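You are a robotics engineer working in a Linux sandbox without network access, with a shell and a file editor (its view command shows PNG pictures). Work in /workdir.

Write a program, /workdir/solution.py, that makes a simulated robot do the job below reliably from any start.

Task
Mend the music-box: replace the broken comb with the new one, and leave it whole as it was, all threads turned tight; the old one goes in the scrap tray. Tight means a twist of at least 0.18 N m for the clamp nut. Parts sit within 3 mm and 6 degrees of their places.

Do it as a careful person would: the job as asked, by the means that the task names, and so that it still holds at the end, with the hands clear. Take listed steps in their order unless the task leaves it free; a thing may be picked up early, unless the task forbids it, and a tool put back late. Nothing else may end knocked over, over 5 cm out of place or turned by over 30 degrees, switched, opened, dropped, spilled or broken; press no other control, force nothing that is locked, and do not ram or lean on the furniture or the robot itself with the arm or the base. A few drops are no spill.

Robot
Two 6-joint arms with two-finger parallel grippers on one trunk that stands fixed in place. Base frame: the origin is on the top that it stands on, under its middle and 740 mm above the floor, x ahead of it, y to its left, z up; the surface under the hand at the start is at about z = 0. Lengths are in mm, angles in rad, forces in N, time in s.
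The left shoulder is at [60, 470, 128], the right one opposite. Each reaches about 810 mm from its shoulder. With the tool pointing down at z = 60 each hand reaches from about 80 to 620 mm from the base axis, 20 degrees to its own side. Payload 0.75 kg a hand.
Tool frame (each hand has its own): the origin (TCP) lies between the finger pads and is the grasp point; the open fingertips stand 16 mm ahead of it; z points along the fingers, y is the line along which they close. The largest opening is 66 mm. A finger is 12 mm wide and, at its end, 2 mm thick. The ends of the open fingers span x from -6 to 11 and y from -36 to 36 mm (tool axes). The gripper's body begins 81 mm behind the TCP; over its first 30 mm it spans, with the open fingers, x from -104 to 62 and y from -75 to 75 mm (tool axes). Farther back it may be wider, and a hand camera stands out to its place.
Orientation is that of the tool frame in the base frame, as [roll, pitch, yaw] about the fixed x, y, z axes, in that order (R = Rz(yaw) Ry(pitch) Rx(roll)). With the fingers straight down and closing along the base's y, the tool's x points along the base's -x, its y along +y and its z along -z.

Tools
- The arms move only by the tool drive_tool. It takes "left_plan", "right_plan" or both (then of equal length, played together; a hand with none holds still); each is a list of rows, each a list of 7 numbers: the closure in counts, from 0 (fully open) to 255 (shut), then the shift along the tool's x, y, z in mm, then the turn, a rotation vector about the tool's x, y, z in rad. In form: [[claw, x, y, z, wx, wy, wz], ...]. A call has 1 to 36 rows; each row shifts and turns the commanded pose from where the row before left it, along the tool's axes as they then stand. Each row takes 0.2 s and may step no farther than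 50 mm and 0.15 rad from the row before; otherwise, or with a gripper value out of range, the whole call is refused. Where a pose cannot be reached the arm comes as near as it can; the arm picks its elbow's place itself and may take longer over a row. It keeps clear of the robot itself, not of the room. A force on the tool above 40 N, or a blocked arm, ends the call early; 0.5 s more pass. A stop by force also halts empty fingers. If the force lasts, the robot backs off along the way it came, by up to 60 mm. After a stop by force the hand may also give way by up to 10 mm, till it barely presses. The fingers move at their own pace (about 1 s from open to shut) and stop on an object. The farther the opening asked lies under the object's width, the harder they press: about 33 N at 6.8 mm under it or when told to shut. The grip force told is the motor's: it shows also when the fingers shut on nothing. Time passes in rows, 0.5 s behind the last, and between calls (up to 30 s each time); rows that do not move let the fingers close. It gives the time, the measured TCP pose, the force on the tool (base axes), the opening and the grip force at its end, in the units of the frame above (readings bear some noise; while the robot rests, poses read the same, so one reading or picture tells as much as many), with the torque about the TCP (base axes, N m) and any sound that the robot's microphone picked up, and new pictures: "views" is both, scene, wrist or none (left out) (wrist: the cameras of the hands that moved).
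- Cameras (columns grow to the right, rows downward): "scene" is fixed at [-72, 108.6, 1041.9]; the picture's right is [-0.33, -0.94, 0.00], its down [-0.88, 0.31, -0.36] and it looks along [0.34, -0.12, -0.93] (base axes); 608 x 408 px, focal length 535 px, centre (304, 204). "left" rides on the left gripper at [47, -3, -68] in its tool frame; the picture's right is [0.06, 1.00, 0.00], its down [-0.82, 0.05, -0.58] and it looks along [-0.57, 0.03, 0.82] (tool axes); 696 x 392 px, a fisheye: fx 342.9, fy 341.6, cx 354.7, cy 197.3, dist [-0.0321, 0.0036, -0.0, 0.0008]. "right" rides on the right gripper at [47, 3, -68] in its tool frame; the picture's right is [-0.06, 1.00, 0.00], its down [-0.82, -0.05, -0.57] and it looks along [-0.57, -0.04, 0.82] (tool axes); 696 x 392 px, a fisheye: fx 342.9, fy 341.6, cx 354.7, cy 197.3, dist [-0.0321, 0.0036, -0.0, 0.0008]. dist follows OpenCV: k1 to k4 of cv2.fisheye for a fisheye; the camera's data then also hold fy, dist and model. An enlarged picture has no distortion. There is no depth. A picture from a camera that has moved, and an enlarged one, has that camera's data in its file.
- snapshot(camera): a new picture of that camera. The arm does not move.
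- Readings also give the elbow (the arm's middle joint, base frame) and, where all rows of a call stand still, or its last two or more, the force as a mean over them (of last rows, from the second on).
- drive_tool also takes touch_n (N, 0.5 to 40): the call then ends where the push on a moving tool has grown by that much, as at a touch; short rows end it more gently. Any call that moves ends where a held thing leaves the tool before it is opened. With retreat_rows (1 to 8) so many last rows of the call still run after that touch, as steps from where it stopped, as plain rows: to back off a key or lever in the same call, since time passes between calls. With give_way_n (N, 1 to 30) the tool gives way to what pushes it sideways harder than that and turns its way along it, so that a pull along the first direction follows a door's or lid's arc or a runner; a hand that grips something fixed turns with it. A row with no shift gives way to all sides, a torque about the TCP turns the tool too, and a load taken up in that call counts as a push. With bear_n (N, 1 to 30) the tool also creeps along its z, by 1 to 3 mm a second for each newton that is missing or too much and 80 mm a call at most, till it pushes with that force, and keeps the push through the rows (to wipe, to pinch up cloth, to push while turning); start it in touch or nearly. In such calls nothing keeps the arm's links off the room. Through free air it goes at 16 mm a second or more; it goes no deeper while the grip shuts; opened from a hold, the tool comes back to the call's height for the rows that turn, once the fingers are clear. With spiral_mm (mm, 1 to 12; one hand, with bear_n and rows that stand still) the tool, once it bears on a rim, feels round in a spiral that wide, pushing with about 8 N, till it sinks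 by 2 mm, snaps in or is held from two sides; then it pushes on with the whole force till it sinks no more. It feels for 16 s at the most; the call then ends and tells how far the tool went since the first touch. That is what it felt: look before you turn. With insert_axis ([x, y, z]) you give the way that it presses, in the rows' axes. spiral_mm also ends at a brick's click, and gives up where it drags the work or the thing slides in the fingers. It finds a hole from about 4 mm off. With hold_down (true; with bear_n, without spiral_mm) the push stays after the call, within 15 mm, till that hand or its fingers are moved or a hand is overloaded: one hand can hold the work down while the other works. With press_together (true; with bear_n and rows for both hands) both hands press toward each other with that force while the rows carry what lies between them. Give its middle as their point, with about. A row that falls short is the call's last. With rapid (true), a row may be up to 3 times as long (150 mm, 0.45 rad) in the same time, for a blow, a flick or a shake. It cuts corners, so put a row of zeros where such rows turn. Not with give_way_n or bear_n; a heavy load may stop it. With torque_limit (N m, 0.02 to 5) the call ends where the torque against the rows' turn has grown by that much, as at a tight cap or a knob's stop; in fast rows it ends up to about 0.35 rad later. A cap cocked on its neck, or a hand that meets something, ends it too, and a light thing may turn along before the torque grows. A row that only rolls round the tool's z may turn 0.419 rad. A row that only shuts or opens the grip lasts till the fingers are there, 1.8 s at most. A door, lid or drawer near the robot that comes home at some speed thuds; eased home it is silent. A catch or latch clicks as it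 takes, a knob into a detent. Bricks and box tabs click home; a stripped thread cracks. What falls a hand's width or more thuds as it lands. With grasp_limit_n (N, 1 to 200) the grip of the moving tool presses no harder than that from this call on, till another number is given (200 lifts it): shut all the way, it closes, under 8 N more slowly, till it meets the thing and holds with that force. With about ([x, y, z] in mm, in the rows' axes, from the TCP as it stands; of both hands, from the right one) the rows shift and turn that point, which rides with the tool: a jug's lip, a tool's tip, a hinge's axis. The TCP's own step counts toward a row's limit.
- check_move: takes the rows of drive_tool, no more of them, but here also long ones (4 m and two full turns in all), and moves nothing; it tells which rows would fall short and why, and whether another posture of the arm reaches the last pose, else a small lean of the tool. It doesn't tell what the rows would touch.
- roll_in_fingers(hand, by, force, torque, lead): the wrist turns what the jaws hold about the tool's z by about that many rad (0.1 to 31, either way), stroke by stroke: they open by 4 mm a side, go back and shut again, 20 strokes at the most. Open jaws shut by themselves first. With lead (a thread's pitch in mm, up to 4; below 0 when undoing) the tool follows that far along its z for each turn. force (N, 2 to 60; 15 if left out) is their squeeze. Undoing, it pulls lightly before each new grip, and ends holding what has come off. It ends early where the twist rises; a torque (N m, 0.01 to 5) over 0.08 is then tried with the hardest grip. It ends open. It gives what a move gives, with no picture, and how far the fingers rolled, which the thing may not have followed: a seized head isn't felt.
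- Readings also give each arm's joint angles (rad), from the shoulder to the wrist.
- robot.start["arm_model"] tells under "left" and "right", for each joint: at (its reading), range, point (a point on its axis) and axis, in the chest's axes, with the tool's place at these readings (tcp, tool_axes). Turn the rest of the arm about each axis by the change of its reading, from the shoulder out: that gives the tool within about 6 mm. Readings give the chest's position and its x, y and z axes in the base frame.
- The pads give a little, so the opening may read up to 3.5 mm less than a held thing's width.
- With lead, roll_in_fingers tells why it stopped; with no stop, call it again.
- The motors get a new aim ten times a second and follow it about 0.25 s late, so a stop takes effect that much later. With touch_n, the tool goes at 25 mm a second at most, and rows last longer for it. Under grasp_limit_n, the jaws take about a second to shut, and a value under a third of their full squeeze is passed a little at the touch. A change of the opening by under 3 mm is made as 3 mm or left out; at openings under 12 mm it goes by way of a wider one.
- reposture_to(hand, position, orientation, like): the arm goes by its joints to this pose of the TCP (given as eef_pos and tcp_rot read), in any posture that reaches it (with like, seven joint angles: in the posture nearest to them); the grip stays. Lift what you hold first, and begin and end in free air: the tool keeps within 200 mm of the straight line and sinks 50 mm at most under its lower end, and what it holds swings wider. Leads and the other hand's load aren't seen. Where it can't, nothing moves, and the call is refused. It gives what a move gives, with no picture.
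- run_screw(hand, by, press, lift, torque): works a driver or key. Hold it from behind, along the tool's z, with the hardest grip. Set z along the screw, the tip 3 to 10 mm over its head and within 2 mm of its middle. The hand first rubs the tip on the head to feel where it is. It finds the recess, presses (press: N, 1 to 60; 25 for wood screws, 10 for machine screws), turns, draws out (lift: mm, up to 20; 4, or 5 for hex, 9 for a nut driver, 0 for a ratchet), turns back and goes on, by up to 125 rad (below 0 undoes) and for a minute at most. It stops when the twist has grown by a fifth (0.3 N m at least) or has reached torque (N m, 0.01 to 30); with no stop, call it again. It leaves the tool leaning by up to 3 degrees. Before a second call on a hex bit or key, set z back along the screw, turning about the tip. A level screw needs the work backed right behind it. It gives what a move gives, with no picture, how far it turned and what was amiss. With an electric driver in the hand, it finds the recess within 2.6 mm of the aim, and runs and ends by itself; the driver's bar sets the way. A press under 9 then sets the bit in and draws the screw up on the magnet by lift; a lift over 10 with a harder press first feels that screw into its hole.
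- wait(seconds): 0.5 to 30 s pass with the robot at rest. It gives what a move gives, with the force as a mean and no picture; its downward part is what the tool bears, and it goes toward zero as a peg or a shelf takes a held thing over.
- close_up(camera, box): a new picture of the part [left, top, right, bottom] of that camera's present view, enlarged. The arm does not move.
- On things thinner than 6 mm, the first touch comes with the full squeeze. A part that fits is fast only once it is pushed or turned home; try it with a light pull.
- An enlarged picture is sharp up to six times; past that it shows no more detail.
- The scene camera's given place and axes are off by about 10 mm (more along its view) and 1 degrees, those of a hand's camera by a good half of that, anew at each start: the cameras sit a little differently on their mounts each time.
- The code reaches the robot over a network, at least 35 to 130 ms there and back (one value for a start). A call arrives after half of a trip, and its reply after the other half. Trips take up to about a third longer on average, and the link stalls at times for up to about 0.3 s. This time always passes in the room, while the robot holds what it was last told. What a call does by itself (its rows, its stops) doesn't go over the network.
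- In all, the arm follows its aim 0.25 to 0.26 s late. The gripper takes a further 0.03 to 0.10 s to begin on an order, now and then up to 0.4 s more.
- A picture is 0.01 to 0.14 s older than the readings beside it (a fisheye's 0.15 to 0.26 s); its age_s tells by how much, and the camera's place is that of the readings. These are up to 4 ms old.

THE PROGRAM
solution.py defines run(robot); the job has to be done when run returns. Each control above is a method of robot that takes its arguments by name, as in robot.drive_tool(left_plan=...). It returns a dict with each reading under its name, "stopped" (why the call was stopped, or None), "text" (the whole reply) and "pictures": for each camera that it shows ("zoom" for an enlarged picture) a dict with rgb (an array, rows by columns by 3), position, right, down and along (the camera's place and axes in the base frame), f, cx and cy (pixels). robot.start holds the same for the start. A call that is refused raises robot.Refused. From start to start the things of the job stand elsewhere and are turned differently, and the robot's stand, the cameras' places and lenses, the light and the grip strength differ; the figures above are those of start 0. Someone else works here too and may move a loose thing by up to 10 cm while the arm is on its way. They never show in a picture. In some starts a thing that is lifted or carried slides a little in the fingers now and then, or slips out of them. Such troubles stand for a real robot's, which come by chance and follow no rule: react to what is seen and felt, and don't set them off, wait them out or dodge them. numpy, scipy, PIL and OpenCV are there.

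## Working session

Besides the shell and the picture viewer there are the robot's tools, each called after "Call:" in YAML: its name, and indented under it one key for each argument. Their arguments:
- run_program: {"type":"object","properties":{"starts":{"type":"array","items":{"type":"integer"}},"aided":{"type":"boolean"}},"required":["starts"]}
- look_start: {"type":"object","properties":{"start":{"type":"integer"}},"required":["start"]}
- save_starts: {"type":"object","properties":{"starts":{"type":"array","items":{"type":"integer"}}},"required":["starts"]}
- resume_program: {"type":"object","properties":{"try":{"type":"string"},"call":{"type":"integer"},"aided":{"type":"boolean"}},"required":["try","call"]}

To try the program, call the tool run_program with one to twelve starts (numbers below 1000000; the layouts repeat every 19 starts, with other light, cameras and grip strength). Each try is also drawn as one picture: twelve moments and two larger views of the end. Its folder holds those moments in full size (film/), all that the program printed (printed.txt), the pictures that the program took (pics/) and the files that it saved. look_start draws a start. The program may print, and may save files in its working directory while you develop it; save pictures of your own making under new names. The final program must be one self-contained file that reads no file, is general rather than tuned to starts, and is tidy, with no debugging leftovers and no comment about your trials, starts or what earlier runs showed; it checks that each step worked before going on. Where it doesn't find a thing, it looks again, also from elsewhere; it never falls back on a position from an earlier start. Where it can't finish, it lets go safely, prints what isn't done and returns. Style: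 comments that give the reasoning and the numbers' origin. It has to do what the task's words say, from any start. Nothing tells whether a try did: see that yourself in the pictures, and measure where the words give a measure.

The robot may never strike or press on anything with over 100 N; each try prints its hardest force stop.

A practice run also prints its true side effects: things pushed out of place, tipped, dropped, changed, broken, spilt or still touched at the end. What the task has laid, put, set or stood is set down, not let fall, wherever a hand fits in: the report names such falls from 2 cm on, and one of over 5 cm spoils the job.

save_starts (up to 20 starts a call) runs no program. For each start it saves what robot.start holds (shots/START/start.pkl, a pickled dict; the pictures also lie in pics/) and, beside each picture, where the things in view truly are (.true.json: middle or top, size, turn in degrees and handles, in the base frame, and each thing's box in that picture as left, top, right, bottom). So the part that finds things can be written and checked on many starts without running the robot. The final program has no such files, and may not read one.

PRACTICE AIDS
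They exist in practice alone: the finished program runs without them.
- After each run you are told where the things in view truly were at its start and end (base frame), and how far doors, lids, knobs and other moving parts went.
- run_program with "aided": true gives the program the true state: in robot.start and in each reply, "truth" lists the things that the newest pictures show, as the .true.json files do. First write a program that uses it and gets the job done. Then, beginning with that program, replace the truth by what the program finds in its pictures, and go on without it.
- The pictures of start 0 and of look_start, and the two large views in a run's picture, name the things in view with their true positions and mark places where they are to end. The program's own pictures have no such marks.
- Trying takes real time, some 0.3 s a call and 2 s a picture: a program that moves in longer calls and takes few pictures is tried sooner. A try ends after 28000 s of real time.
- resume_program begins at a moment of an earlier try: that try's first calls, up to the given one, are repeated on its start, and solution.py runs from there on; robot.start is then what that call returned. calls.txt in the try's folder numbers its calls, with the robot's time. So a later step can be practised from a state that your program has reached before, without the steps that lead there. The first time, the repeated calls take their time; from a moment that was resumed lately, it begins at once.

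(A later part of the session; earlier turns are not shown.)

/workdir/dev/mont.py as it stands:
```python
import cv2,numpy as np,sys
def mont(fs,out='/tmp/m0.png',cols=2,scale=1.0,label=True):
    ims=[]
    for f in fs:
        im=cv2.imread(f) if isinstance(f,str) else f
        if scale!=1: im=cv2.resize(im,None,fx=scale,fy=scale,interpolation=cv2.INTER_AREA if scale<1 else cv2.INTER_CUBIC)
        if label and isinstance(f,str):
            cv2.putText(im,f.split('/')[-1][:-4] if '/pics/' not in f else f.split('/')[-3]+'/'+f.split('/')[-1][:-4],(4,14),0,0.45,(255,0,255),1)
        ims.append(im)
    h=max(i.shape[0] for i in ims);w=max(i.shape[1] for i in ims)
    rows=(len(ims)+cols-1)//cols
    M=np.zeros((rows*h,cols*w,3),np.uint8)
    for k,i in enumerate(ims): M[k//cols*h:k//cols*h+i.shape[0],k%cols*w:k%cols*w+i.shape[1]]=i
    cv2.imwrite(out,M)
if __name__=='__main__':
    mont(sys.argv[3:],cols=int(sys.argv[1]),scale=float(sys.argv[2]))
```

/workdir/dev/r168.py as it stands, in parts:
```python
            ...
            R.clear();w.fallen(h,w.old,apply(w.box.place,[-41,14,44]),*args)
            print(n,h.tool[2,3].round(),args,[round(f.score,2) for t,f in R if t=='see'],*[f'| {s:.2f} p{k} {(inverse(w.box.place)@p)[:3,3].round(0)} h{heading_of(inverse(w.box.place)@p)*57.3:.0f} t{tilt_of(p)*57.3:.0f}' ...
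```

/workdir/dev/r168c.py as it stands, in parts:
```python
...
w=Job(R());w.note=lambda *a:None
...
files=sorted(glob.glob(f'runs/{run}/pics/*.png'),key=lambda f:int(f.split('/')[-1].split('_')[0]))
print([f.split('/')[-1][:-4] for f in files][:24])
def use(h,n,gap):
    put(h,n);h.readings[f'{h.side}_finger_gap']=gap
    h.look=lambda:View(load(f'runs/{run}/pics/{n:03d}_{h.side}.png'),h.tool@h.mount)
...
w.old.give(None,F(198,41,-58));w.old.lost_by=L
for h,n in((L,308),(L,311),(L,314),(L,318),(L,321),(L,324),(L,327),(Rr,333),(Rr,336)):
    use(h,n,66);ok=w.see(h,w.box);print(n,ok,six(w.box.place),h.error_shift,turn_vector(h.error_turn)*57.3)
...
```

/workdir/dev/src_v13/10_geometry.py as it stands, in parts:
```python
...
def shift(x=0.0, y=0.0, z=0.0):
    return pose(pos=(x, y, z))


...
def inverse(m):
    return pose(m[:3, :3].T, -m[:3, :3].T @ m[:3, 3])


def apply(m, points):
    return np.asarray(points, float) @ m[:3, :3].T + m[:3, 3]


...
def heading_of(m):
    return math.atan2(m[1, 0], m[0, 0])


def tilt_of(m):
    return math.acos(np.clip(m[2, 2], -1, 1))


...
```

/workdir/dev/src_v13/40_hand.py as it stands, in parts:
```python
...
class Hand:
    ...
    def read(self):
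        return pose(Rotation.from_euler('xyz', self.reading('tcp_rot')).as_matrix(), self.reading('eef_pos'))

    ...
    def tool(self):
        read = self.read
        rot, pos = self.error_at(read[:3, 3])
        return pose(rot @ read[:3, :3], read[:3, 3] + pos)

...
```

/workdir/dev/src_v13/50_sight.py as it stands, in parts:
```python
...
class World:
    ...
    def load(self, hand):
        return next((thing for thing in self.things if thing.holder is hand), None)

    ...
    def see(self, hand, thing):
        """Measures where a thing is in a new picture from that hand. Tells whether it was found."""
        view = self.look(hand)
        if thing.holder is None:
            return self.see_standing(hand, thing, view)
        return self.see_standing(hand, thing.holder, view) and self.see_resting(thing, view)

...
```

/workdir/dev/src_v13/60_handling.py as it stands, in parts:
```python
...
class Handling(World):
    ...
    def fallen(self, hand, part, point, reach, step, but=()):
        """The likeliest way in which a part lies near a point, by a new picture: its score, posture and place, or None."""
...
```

```bash
cd /workdir && cat > dev/r168d.py <<'E'
exec(open('/workdir/dev/r168c.py').read().split("for h,n in((L,308)")[0].replace("print([f.split","0 and ([f.split"))
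def B(p): return f'{(inverse(w.box.place)@p)[:3,3].round(0)} h{heading_of(inverse(w.box.place)@p)*57.3:.0f} t{tilt_of(p)*57.3:.0f}'
prev=None
for h,n in((L,308),(L,311),(L,314),(L,318),(L,321),(L,324),(L,327),(Rr,333),(Rr,336)):
    use(h,n,66);w.see(h,w.box);aim=h.tool@shift(-25)
    R=[];w.note=lambda hh,tag,p,f:R.append((tag,f))
    close=n in(311,321,327,336)
    for d in ([(0,0),(3,0),(0,3),(-3,0),(0,-3)] if close else [(0,0)]):
        f=w.fallen(h,w.old,aim[:3,3]+[*d,0] if close else apply(w.box.place,[-41,14,44]),*((20,1.) if close else (120,2.)))
        print(n,'C' if close else 'O','aim',(inverse(w.box.place)@aim)[:3,3].round(),*[f'| {s:.2f} p{k} {B(p)}' for s,k,p in R[-1][1][:3]])
E
python dev/r168d.py
```

```text
True
True
308 O aim [-79.  56. 206.] | 0.43 p0 [-45.  21.  47.] h-1 t10
311 C aim [-87.  -2. 148.] | 0.40 p0 [-101.  -14.   27.] h90 t1 | 0.40 p0 [-105.   -4.   50.] h90 t5 | 0.38 p0 [-100.   -6.   22.] h90 t5
311 C aim [-87.  -2. 148.] | 0.40 p0 [-105.   -4.   50.] h90 t5 | 0.39 p0 [-102.  -12.   28.] h90 t7
311 C aim [-87.  -2. 148.] | 0.41 p0 [-100.   -6.   22.] h90 t5 | 0.40 p0 [-105.   -4.   50.] h90 t5 | 0.38 p0 [-102.  -12.   28.] h89 t7
311 C aim [-87.  -2. 148.] | 0.41 p0 [-105.   -4.   50.] h90 t5 | 0.41 p0 [-100.   -6.   22.] h90 t5 | 0.39 p0 [-102.  -12.   28.] h90 t7
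311 C aim [-87.  -2. 148.] | 0.41 p0 [-105.   -4.   50.] h90 t5 | 0.41 p0 [-100.   -6.   22.] h90 t5 | 0.38 p0 [-102.  -12.   28.] h90 t7
314 O aim [-133.   92.  194.]
318 O aim [-17.  21. 200.] | 0.43 p0 [-37.  15.  23.] h-1 t3
321 C aim [-33.  13. 136.] | 0.41 p0 [-50.  21.  63.] h179 t28
321 C aim [-33.  13. 136.] | 0.42 p0 [-50.  21.  63.] h179 t28 | 0.35 p0 [-40.  13.  26.] h3 t28
321 C aim [-33.  13. 136.] | 0.41 p0 [-64.  12.  12.] h-0 t4 | 0.37 p0 [-50.  21.  63.] h179 t28 | 0.34 p0 [-41.  14.  27.] h3 t29
321 C aim [-33.  13. 136.] | 0.38 p0 [-50.  21.  63.] h179 t28
321 C aim [-33.  13. 136.] | 0.40 p0 [-50.  21.  63.] h179 t28 | 0.32 p0 [-40.  14.  25.] h2 t24
324 O aim [-110.   -3.  193.] | 0.73 p0 [-42.  15.  47.] h-0 t36 | 0.46 p0 [-121.    3.   58.] h-89 t10 | 0.43 p0 [-119.  -13.   27.] h-91 t4
327 C aim [-125.   -2.  179.] | 0.42 p0 [-122.    1.   43.] h-92 t10 | 0.41 p0 [-126.   -3.   53.] h-92 t12 | 0.40 p0 [-107.   -3.   38.] h92 t7
327 C aim [-125.   -2.  179.] | 0.42 p0 [-126.   -3.   53.] h-92 t12 | 0.42 p0 [-107.   -3.   38.] h92 t8 | 0.40 p0 [-122.    1.   43.] h-92 t10
327 C aim [-125.   -2.  179.] | 0.42 p0 [-119.  -17.   13.] h-91 t6 | 0.42 p0 [-122.    1.   43.] h-92 t10 | 0.42 p0 [-107.   -3.   38.] h92 t8
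327 C aim [-125.   -2.  179.] | 0.41 p0 [-126.   -3.   54.] h-92 t13 | 0.40 p0 [-122.    1.   42.] h-91 t9 | 0.39 p0 [-107.   -3.   38.] h92 t7
327 C aim [-125.   -2.  179.] | 0.42 p0 [-107.   -3.   38.] h92 t8 | 0.42 p0 [-127.   -2.   56.] h-92 t13 | 0.41 p0 [-122.    1.   43.] h-91 t9
333 O aim [154.  -6. 198.] | 0.67 p0 [-42.  14.  44.] h0 t35 | 0.41 p0 [-93.  14.  24.] h-83 t4
336 C aim [129.  -4. 177.] | 0.46 p0 [126.  -2.  64.] h91 t6 | 0.45 p0 [120. -13.  24.] h90 t1 | 0.39 p0 [122.  -7.  46.] h92 t12
336 C aim [129.  -4. 177.] | 0.44 p0 [120. -13.  24.] h90 t1 | 0.44 p0 [126.  -2.  63.] h91 t4 | 0.36 p0 [124.   3.  58.] h92 t11
336 C aim [129.  -4. 177.] | 0.45 p0 [126.  -2.  64.] h91 t6 | 0.44 p0 [120. -13.  24.] h90 t1 | 0.40 p0 [122.  -7.  46.] h92 t12
336 C aim [129.  -4. 177.] | 0.47 p0 [126.  -2.  64.] h91 t6 | 0.45 p0 [120. -13.  24.] h90 t1 | 0.40 p0 [122.  -7.  47.] h92 t12
336 C aim [129.  -4. 177.] | 0.46 p0 [126.  -2.  64.] h91 t6 | 0.44 p0 [119. -13.  24.] h90 t1 | 0.35 p0 [120.  -8.  49.] h93 t27
```

```bash
cd /workdir && cat src/20_vision.py
```

```text
# ---------------------------------------------------------------- pictures and edge fitting

# What changes from the inside of an edge to its outside. Kinds can be combined with |.
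LIGHTER, LESS_YELLOW, WARMER, LESS_RED, DARKER, YELLOWER, COOLER, REDDER = (1 << k for k in range(8))
ANY = 255


class Edges:
    """Points on a thing's edges, in its own frame, each with a direction out of the thing across that edge."""

    def __init__(self, points=(), along=(), out=(), kind=(), weight=()):
        self.points, self.along, self.out = (np.reshape(a, (-1, 3)).astype(float) for a in (points, along, out))
        self.kind = np.array(kind, int)
        self.weight = np.array(weight, float)

    def columns(self):
        return self.points, self.along, self.out, self.kind, self.weight

    def __len__(self):
        return len(self.kind)

    def __add__(self, other):
        return Edges(*(np.concatenate(pair) for pair in zip(self.columns(), other.columns())))

    def __getitem__(self, chosen):
        return Edges(*(column[chosen] for column in self.columns()))

    def moved(self, m, trust=1.0):
        return Edges(apply(m, self.points), self.along @ m[:3, :3].T, self.out @ m[:3, :3].T, self.kind, trust * self.weight)


def line(a, b, out, kind, pitch=4.0, weight=1.0):
    a, b = np.array(a, float), np.array(b, float)
    n = max(1, int(round(np.linalg.norm(b - a) / pitch)))
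    part = (np.arange(n)[:, None] + 0.5) / n
    return Edges(a + (b - a) * part, [unit(b - a)] * n, [out] * n, [kind] * n, [weight] * n)


def ring(x, y, z, radius, kind, n=24, weight=1.0):
    angle = np.arange(n) * 2 * math.pi / n
    out = np.column_stack([np.cos(angle), np.sin(angle), np.zeros(n)])
    return Edges([x, y, z] + radius * out, np.cross([0, 0, 1], out), out, [kind] * n, [weight] * n)


def upright(x, y, z0, z1, radius, eye, kind, pitch=2.0, weight=1.0):
    """The two sides of an upright rod."""
    side = unit([y - eye[1], eye[0] - x, 0])
    one, other = (line([x, y, z0] + radius * out, [x, y, z1] + radius * out, out, kind, pitch, weight) for out in (side, -side))
    return one + other


def outline(block, eye, kind, pitch=4.0, weight=1.0, rounding=0.0, top=False):
    """The outline of a block (x0, x1, y0, y1, z0, z1) seen from above, or with top the rim of its top face.

    A side that faces the eye ends in its lower edge, any other in its upper one.
    """
    edges = Edges()
    margin = rounding + 1.0
    for axis in (0, 1):
        other = 1 - axis
        for sign, place in ((-1, block[2 * axis]), (1, block[2 * axis + 1])):
            lower = (eye[axis] - place) * sign > 0 and not top
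            a, out = np.zeros(3), np.zeros(3)
            out[axis] = sign
            a[axis] = place - sign * rounding
            a[2] = block[4] + rounding if lower else block[5] - rounding
            sight = a - eye
            sight[other] = 0
            across = unit(out - unit(sight) * (out @ unit(sight)))
            a += rounding * across
            b = a.copy()
            a[other], b[other] = block[2 * other] + margin, block[2 * other + 1] - margin
            edges += line(a, b, across, kind, pitch, weight)
    return edges


def behind(points, eye, blocks):
    """Which points a block hides from the eye (slab test along each line of sight)."""
    hidden = np.zeros(len(points), bool)
    sight = eye - points
    sight = np.where(np.abs(sight) < 1e-9, 1e-9, sight)
    for block in blocks:
        a, b = (np.array(block[0::2]) - points) / sight, (np.array(block[1::2]) - points) / sight
        enter, leave = np.minimum(a, b).max(1), np.maximum(a, b).min(1)
        hidden |= (enter < leave) & (leave > 0.01) & (enter < 1)
    return hidden


def clarity(step, kind):
    """From 0 to 1: how clearly these steps in a picture's layers are those of edges of these kinds."""
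    best = np.zeros(step.shape[:-1], np.float32)
    for k in range(8):
        wanted = kind & (1 << k) > 0
        if np.any(wanted):
            best = np.maximum(best, step[..., k % 4] * np.float32(wanted if k < 4 else -1 * wanted))
    return np.minimum(best, 1)


class View:
    """One picture, with the camera's pose as far as it is known."""

    def __init__(self, picture, camera=None):
        self.picture = picture
        if camera is None:
            axes = np.column_stack([picture['right'], picture['down'], picture['along']])
            camera = pose(Rotation.from_matrix(axes).as_matrix(), picture['position'])
        self.camera = camera
        self.smooth(0.7)
        self.clear = np.zeros(self.rgb.shape[:2], np.uint8)
        self.clear[3:-3, 3:-3] = 1
        if picture.get('model') == 'fisheye':
            # The lens leaves the picture's corners black.
            rows, columns = np.indices(self.clear.shape)
            self.clear[np.hypot(columns - picture['cx'], rows - picture['cy']) > 335] = 0

    def smooth(self, blur):
        self.rgb = cv2.GaussianBlur(self.picture['rgb'].astype(np.float32), (0, 0), blur)
        r, g, b = cv2.split(self.rgb)
        total = r + g + b + 30
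        # One layer for each kind of edge, scaled so that a step of 1 is a clear one.
        self.layers = cv2.merge([np.log(total) / 0.2, (b - g) / total / 0.08, (r - b) / total / 0.08, (g - r) / total / 0.08])
        return self

    def pixels(self, points):
        """Where points in the camera's frame fall in the picture."""
        c = self.picture
        if c.get('model') == 'fisheye':
            radius = np.hypot(points[..., 0], points[..., 1]) + 1e-9
            angle = np.minimum(np.arctan2(radius, points[..., 2]), 1.5)
            scale = angle * np.polyval([*c['dist'][::-1], 1], angle ** 2) / radius
        else:
            scale = 1 / np.maximum(points[..., 2], 1e-3)
        return np.stack([c['cx'] + c['f'] * scale * points[..., 0],
                         c['cy'] + c.get('fy', c['f']) * scale * points[..., 1]], -1)

    def seen(self, place, points):
        return self.pixels(apply(inverse(self.camera) @ place, points))

    def eye(self, place):
        return (inverse(place) @ self.camera)[:3, 3]

    @staticmethod
    def sample(image, pixels, nearest=False):
        grid = pixels.reshape(len(pixels), -1, 2).astype(np.float32)
        values = cv2.remap(image, grid, None, cv2.INTER_NEAREST if nearest else cv2.INTER_LINEAR)
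        return values.reshape(pixels.shape[:-1] + image.shape[2:])

    def shade(self, place, points):
        """What most of these points of a thing look like.

        On the layers' scale, steel has a warmth of 1.1 at the most and the other things 2.2 or more. Of that warmth,
        yellow makes up nothing on the tray, 0.3 to 0.4 on rust and over 0.6 on brass.
        """
        pixels = self.seen(place, points)
        shown = self.shows(pixels)
        if not shown.any():
            return None
        _, blue, warmth, _ = np.median(self.sample(self.layers, pixels)[shown], 0)
        return 'steel' if warmth < 1.5 else 'red' if -blue < 0.2 * warmth else 'rust' if -blue < 0.52 * warmth else 'brass'

    def shows(self, pixels):
        return self.sample(self.clear, pixels, nearest=True) > 0

    def cover(self, polygon, margin):
        """Marks a part of the picture as hidden."""
        corners = [np.round(np.clip(polygon, -3000, 3000)).astype(np.int32)]
        cv2.fillPoly(self.clear, corners, 0)
        cv2.polylines(self.clear, corners, True, 0, 2 * margin + 1)

    def copy(self):
        view = copy.copy(self)
        view.clear = self.clear.copy()
        return view

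    def without(self, place, blocks):
        """The same view with a thing's blocks marked as hidden."""
        view = self.copy()
        for block in blocks:
            # The fisheye bends straight edges, so a long block is covered piece by piece.
            cuts = np.linspace(block[0], block[1], 5)
            for piece in zip(cuts, cuts[1:]):
                corners = self.seen(place, list(itertools.product(piece, block[2:4], block[4:])))
                view.cover(cv2.convexHull(corners.astype(np.float32))[:, 0], 4)
        return view

    def visible(self, place, model):
        edges = model(self.eye(place))
        return edges[self.shows(self.seen(place, edges.points))] if len(edges) else edges

    def trace(self, place, edges):
        """The edge points' pixels and the outward normals there."""
        at = self.seen(place, edges.points)
        along = unit(self.seen(place, edges.points + 0.1 * edges.along) - at)
        normal = np.stack([-along[:, 1], along[:, 0]], -1)
        outward = self.seen(place, edges.points + 0.1 * edges.out) - at
        return at, normal * np.sign((normal * outward).sum(-1, keepdims=True))

    def contrast(self, at, normal, kind, span):
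        step = self.sample(self.layers, at + span * normal) - self.sample(self.layers, at - span * normal)
        return clarity(step, np.reshape(kind, (-1,) + (1,) * (at.ndim - 2)))

    def find_edges(self, at, normal, kind, reach):
        """How far along its normal each point's edge lies (px), and whether one was found."""
        offsets = np.arange(-reach - 1, reach + 1.01, 0.5)
        grid = at[:, None] + offsets[None, :, None] * normal[:, None]
        normals = normal[:, None]
        inside, outside = (self.sample(self.rgb, grid + side * normals) for side in (-0.75, 0.75))
        slope = np.linalg.norm(outside - inside, axis=-1)
        peak = np.zeros_like(slope, bool)
        peak[:, 2:-2] = (slope[:, 2:-2] >= slope[:, 1:-3]) & (slope[:, 2:-2] > slope[:, 3:-1])
        # A slope of 7 grey levels stands out of the grain; among clear edges the nearer one is preferred.
        worth = self.contrast(grid, normals, kind, 2.0) * peak * (slope > 7) * self.shows(grid)
        best = (worth * slope ** 0.5 * np.exp(-0.5 * (offsets / reach) ** 2)).argmax(1).clip(2, len(offsets) - 3)
        rows = np.arange(len(at))
        before, here, after = (slope[rows, best + k] for k in (-1, 0, 1))
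        fine = np.clip(0.25 * (before - after) / np.minimum(before - 2 * here + after, -1e-6), -0.3, 0.3)
        return offsets[best] + fine, worth[rows, best] > 0.35


class Fit:
    """A thing's pose as fitted to pictures; share is the part of its visible edge points that were found."""

    def __init__(self, place, share=0.0, count=0, spread=(math.inf,) * 6):
        self.place, self.share, self.count, self.spread = place, share, count, np.array(spread)

    @property
    def score(self):
        """The share, marked down where little of the thing is in view."""
        return self.share * self.count / (self.count + 12)


def best_of(fits):
    return max(fits, key=lambda f: f.score)


def fit(sightings, guess, doubt, reaches=(6, 4, 3, 2, 1.5), start=None, pivot=(0, 0, 0)):
    """Fits a thing's edges to pictures by reweighted least squares, looking ever less far (px) for them.

    sightings are pairs of a view and a model; model(eye) gives the edges seen from that point. doubt is how far
    the guess may be off: shifts along the thing's own axes, and turns about them at the pivot.
    """
    doubt = np.array(doubt, float)
    nudges = np.diag([0.01] * 3 + [1e-4] * 3)
    place = guess if start is None else start
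    there = shift(*pivot)
    back = inverse(there)
    for reach in reaches:
        rows = []
        for view, model in sightings:
            edges = view.visible(place, model)
            if len(edges):
                at, normal = view.trace(place, edges)
                slopes = [((view.seen(place @ there @ twist(n) @ back, edges.points) - at) * normal).sum(1) / n.sum()
                          for n in nudges]
                rows.append(np.column_stack([*view.find_edges(at, normal, edges.kind, reach), edges.weight, *slopes]))
        if sum(map(len, rows)) < 8:
            return Fit(place)
        rows = np.concatenate(rows)
        offset, found, worth, slopes = rows[:, 0], rows[:, 1], rows[:, 2], rows[:, 3:]
        away = as_twist(inverse(guess @ there) @ place @ there)
        miss = offset
        for _ in range(5):
            # An edge point is good to about 0.7 px; one that lies far off the others belongs to something else.
            weight = worth * found / (1 + (miss / (0.35 * reach)) ** 2) ** 2 / 0.7 ** 2
            normal_matrix = slopes.T @ (weight[:, None] * slopes) + np.diag(doubt ** -2)
            step = np.linalg.solve(normal_matrix, slopes.T @ (weight * offset) - away / doubt ** 2)
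            miss = offset - slopes @ step
        place = place @ there @ twist(step) @ back
    good = found * (np.abs(miss) < reach / 1.5)
    return Fit(place, worth @ good / worth.sum(), int(good.sum()), np.sqrt(np.diag(np.linalg.inv(normal_matrix))))


def search(view, model, guess, shifts, span, most=3):
    """The likeliest places of a thing, best first, among these shifts of the guess along its own axes."""
    edges = model(view.eye(guess))
    if not len(edges):
        return []
    normal = view.trace(guess, edges)[1]
    at = view.seen(guess, edges.points[:, None] + shifts[None])
    weight = view.shows(at) * edges.weight[:, None]
    score = (view.contrast(at, normal[:, None], edges.kind, span) * weight).sum(0) / (weight.sum(0) + 20)
    best = []
    for _ in range(most):
        k = score.argmax()
        best.append((score[k], guess @ shift(*shifts[k])))
        score[np.linalg.norm(shifts - shifts[k], axis=1) < 4] = -1
    return best


def lattice(reach, step):
    """All shifts within these reaches along x, y and z, at these steps."""
    axes = [np.arange(-(r // s), r // s + 1) * s for r, s in zip(reach, step)]
    return np.stack(np.meshgrid(*axes), -1).reshape(-1, 3)


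def scan(view, model, centre, reach, headings, step, most=4):
    """The likeliest level places of a thing within reach of a point, at these headings, best first.

    The picture is redrawn as seen from above, once for each height at which the thing has edges. Moving the thing
    is then the same as sliding these maps.
    """
    eye = view.camera[:3, 3]
    slope, rung = (eye - centre)[:2] / (eye - centre)[2], 1.4 * step
    turns = [flat(*centre[:2], heading, centre[2]) for heading in headings]
    outlines = [model(apply(inverse(place), eye)).moved(pose(place[:3, :3])) for place in turns]
    outlines = [edges[::len(edges) // 200 + 1] for edges in outlines]
    inner = np.ceil(np.broadcast_to(reach, 2) / step).astype(int)
    rim = int(max(np.abs(edges.points[:, :2]).max() for edges in outlines) / step) + 1
    xs, ys = np.meshgrid(*(centre[k] + step * np.arange(-inner[k] - rim, inner[k] + rim + 1) for k in (0, 1)), indexing='ij')

    @functools.cache
    def redrawn(height):
        pixels = view.seen(np.eye(4), np.stack([xs, ys, np.full_like(xs, centre[2] + height)], -1))
        return view.sample(view.layers, pixels), cv2.erode(view.shows(pixels).astype(np.float32), np.ones((3, 3)))

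    @functools.cache
    def edge_map(height, way, kind):
        layers, shown = redrawn(height)
        return clarity(np.roll(layers, (-way[0], -way[1]), (0, 1)) - np.roll(layers, way, (0, 1)), kind) * shown

    found = []
    for place, edges in zip(turns, outlines):
        total, weights = np.zeros((2, *(2 * inner + 1)), np.float32)
        cells = np.round(edges.points[:, :2] / step).astype(int) + rim
        along, out = (v[:, :2] - v[:, 2:] * slope for v in (edges.along, edges.out))
        across = unit(along[:, ::-1] * [1, -1])
        ways = np.round(1.6 * across * np.sign((across * out).sum(1, keepdims=True))).astype(int)
        heights = np.round(edges.points[:, 2] / rung) * rung
        for (i, j), z, way, kind, weight in zip(cells, heights, ways, edges.kind, edges.weight):
            window = np.s_[i:i + total.shape[0], j:j + total.shape[1]]
            total += weight * edge_map(z, tuple(way), kind)[window]
            weights += weight * redrawn(z)[1][window]
        # A thing that is mostly out of sight counts for less.
        score = total / (0.8 * weights + 0.2 * edges.weight.sum())
        peaks = np.argwhere(score == cv2.dilate(score, np.ones((7, 7))))
        for cell in peaks[np.argsort(-score[tuple(peaks.T)])[:most]]:
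            found.append((score[tuple(cell)], shift(*(cell - inner) * step) @ place))
    best, alike = [], np.repeat([4 * step, 0.2], 3)
    for score, place in sorted(found, key=lambda f: -f[0]):
        if len(best) < most and all(np.linalg.norm(as_twist(inverse(other) @ place) / alike) > 1 for _, other in best):
            best.append((score, place))
    return best
```

```bash
cd /workdir && cat runs/085_start178/printed.txt; grep -n -i -E 'stop|force' runs/085_start178/calls.txt | head; for s in 169 170 172 173; do echo $s; cat runs/085_start$s/printed.txt; done; grep -h ' nestle ' runs/05[589]_*/log.txt runs/08[234]*/log.txt 2>/dev/null | sed 's/.*F \[//; s/\].*//' | awk '{print $3}' | python -c "
import sys,numpy as np;a=np.array([float(x) for x in sys.stdin]);print(len(a),np.percentile(a,[0,5,50,90,95,99,100]))"
```

```text
Trouble: the jaws shut to 0.0 mm on the broken comb.
Trouble: the new comb has slipped out of the right hand.
Trouble: the clamp bar has slipped out of the left hand.
Trouble: the jaws shut to 0.0 mm on the clamp bar.
Trouble: the jaws shut to 0.0 mm on the clamp bar.
Trouble: the jaws shut to 0.0 mm on the clamp bar.
The music-box is mended.
169
Trouble: the new comb does not show between the fingers.
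Trouble: the clamp bar is not right down on its seat.
The music-box is mended.
170
Trouble: the broken comb is not square in the fingers.
Trouble: the new comb does not show between the fingers.
The music-box is mended.
172
Trouble: the jaws shut to 25.7 mm on the broken comb.
Trouble: the new comb is out of the right hand's reach.
Trouble: the jaws shut to 0.0 mm on the new comb.
The music-box is mended.
173
Trouble: the broken comb is not square in the fingers.
The music-box is mended.
362 [-7.7  -2.6   2.75  6.3   9.09 21.07 35.1 ]
```

View /workdir/runs/085_start178/film.png

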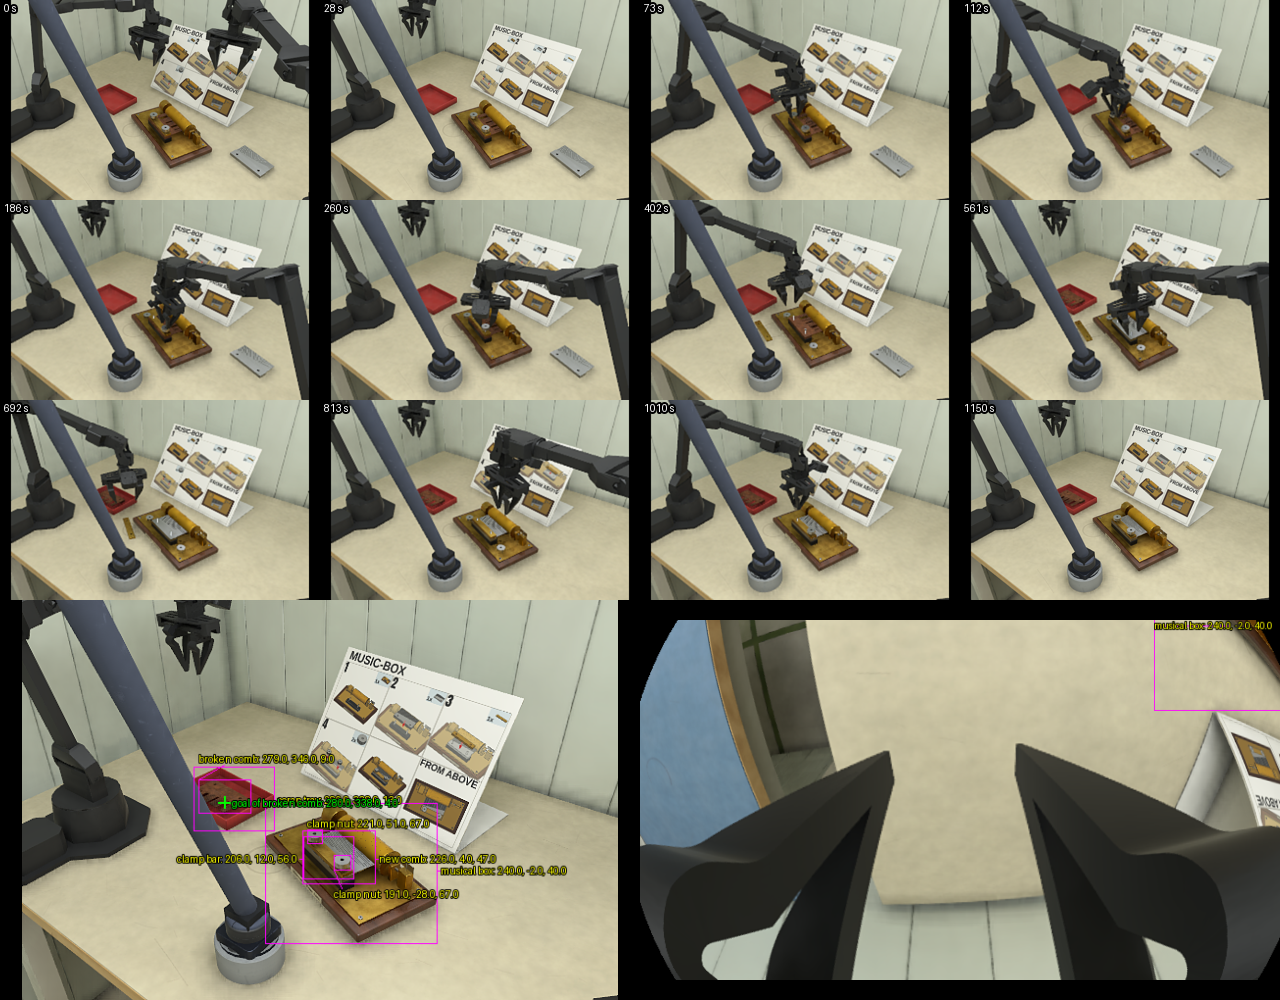

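```bash
cd /workdir && python - <<'E'
import glob,json,numpy as np
run='runs/085_start178'
fs=sorted(glob.glob(run+'/pics/*.png'),key=lambda f:int(f.split('/')[-1].split('_')[0]))[3:]
sn=[l.split() for l in open(run+'/calls.txt') if 'snapshot' in l]
print(len(fs),len(sn))
for f,s in zip(fs,sn):
    if 530<float(s[1])<770:
        c=json.load(open(f[:-4]+'.json'));print(f.split('/')[-1][:-4],s[0],s[1],np.round(c['position']).astype(int).tolist(),end=' ; ')
E
```

```text
135 135
397_right 353 536.2 [155, -65, 147] ; 403_right 359 552.8 [155, -66, 138] ; 406_right 362 557.0 [159, -69, 144] ; 414_right 369 566.9 [191, -59, 277] ; 417_right 372 572.9 [190, -52, 219] ; 422_left 377 587.1 [183, 222, 217] ; 425_left 380 589.7 [185, 222, 127] ; 429_left 383 593.8 [185, 221, 95] ; 434_left 388 598.4 [185, 221, 83] ; 437_left 391 601.9 [186, 220, 96] ; 444_left 398 611.2 [224, 198, 267] ; 447_left 401 618.0 [205, 212, 181] ; 452_left 405 624.9 [213, 213, 202] ; 455_left 408 627.6 [214, 215, 131] ; 458_left 411 631.6 [218, 214, 93] ; 461_left 414 635.6 [218, 212, 96] ; 475_left 428 651.9 [218, 211, 263] ; 479_left 431 657.4 [217, 205, 182] ; 483_left 435 663.3 [215, 209, 206] ; 486_left 438 666.0 [217, 210, 135] ; 489_left 441 670.0 [220, 209, 98] ; 503_left 455 686.6 [218, 208, 265] ; 507_left 458 692.2 [218, 208, 182] ; 511_left 462 698.7 [216, 210, 206] ; 514_left 465 701.3 [217, 208, 137] ; 517_left 468 705.4 [217, 209, 97] ; 520_left 471 709.4 [218, 210, 96] ; 534_left 485 725.9 [219, 209, 264] ; 538_left 488 731.8 [218, 206, 180] ; 542_left 492 743.8 [133, 90, 214] ; 545_left 495 746.4 [135, 85, 135] ; 548_left 498 750.5 [134, 87, 101] ; 553_left 503 755.3 [135, 88, 86] ; 556_left 506 758.7 [135, 88, 99] ; 559_left 509 763.7 [142, -130, 193] ; 562_left 512 767.0 [175, -63, 176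] ; 
```

```bash
cd /workdir && P=runs/085_start178/pics; python dev/mont.py 3 0.66 $P/429_left.png $P/437_left.png $P/444_left.png $P/447_left.png $P/458_left.png $P/461_left.png $P/479_left.png $P/489_left.png $P/507_left.png $P/520_left.png $P/538_left.png $P/548_left.png
```

```text
(no output)
```

View /tmp/m0.png

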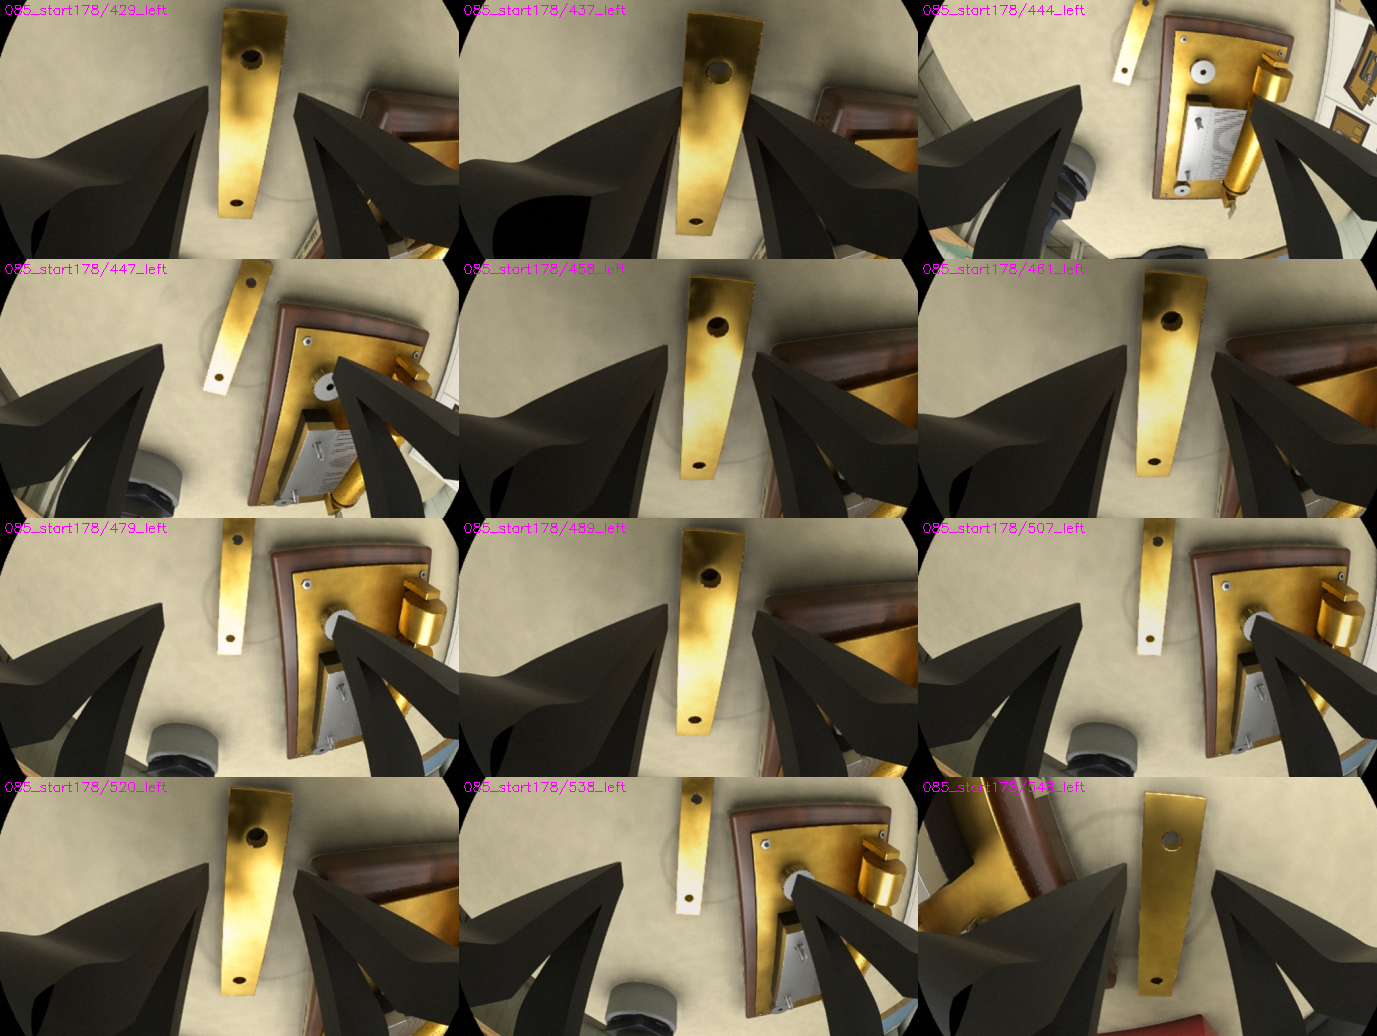

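```bash
cd /workdir && P=runs/085_start178/pics; ls $P/*.png | xargs -n1 basename | sort -n | awk -F_ '$1>372 && $1<420' | tr '\n' ' '; sed -n 344,369p runs/085_start178/calls.txt | tr '\n' ';'; python dev/mont.py 3 0.66 $(ls $P/*.png | sort -t/ -k4 -n | awk -F'[/_]' '$5>385 && $5<420' | tail -6)
```

```text
374_right.png 377_right.png 380_right.png 383_right.png 386_right.png 389_right.png 392_right.png 397_right.png 403_right.png 406_right.png 414_right.png 417_right.png 344 524.6 s drive_tool;345 525.7 s wait;346 525.8 s snapshot;347 528.8 s drive_tool;348 529.9 s wait;349 530.0 s snapshot;350 533.1 s drive_tool;351 535.1 s drive_tool;352 536.1 s wait;353 536.2 s snapshot;354 546.8 s drive_tool;355 548.5 s drive_tool;356 550.0 s drive_tool;357 551.6 s drive_tool;358 552.7 s wait;359 552.8 s snapshot;360 555.8 s drive_tool;361 556.9 s wait;362 557.0 s snapshot;363 559.1 s drive_tool;364 561.2 s drive_tool;365 562.9 s drive_tool;366 564.1 s drive_tool;367 565.7 s drive_tool;368 566.8 s wait;369 566.9 s snapshot;
```

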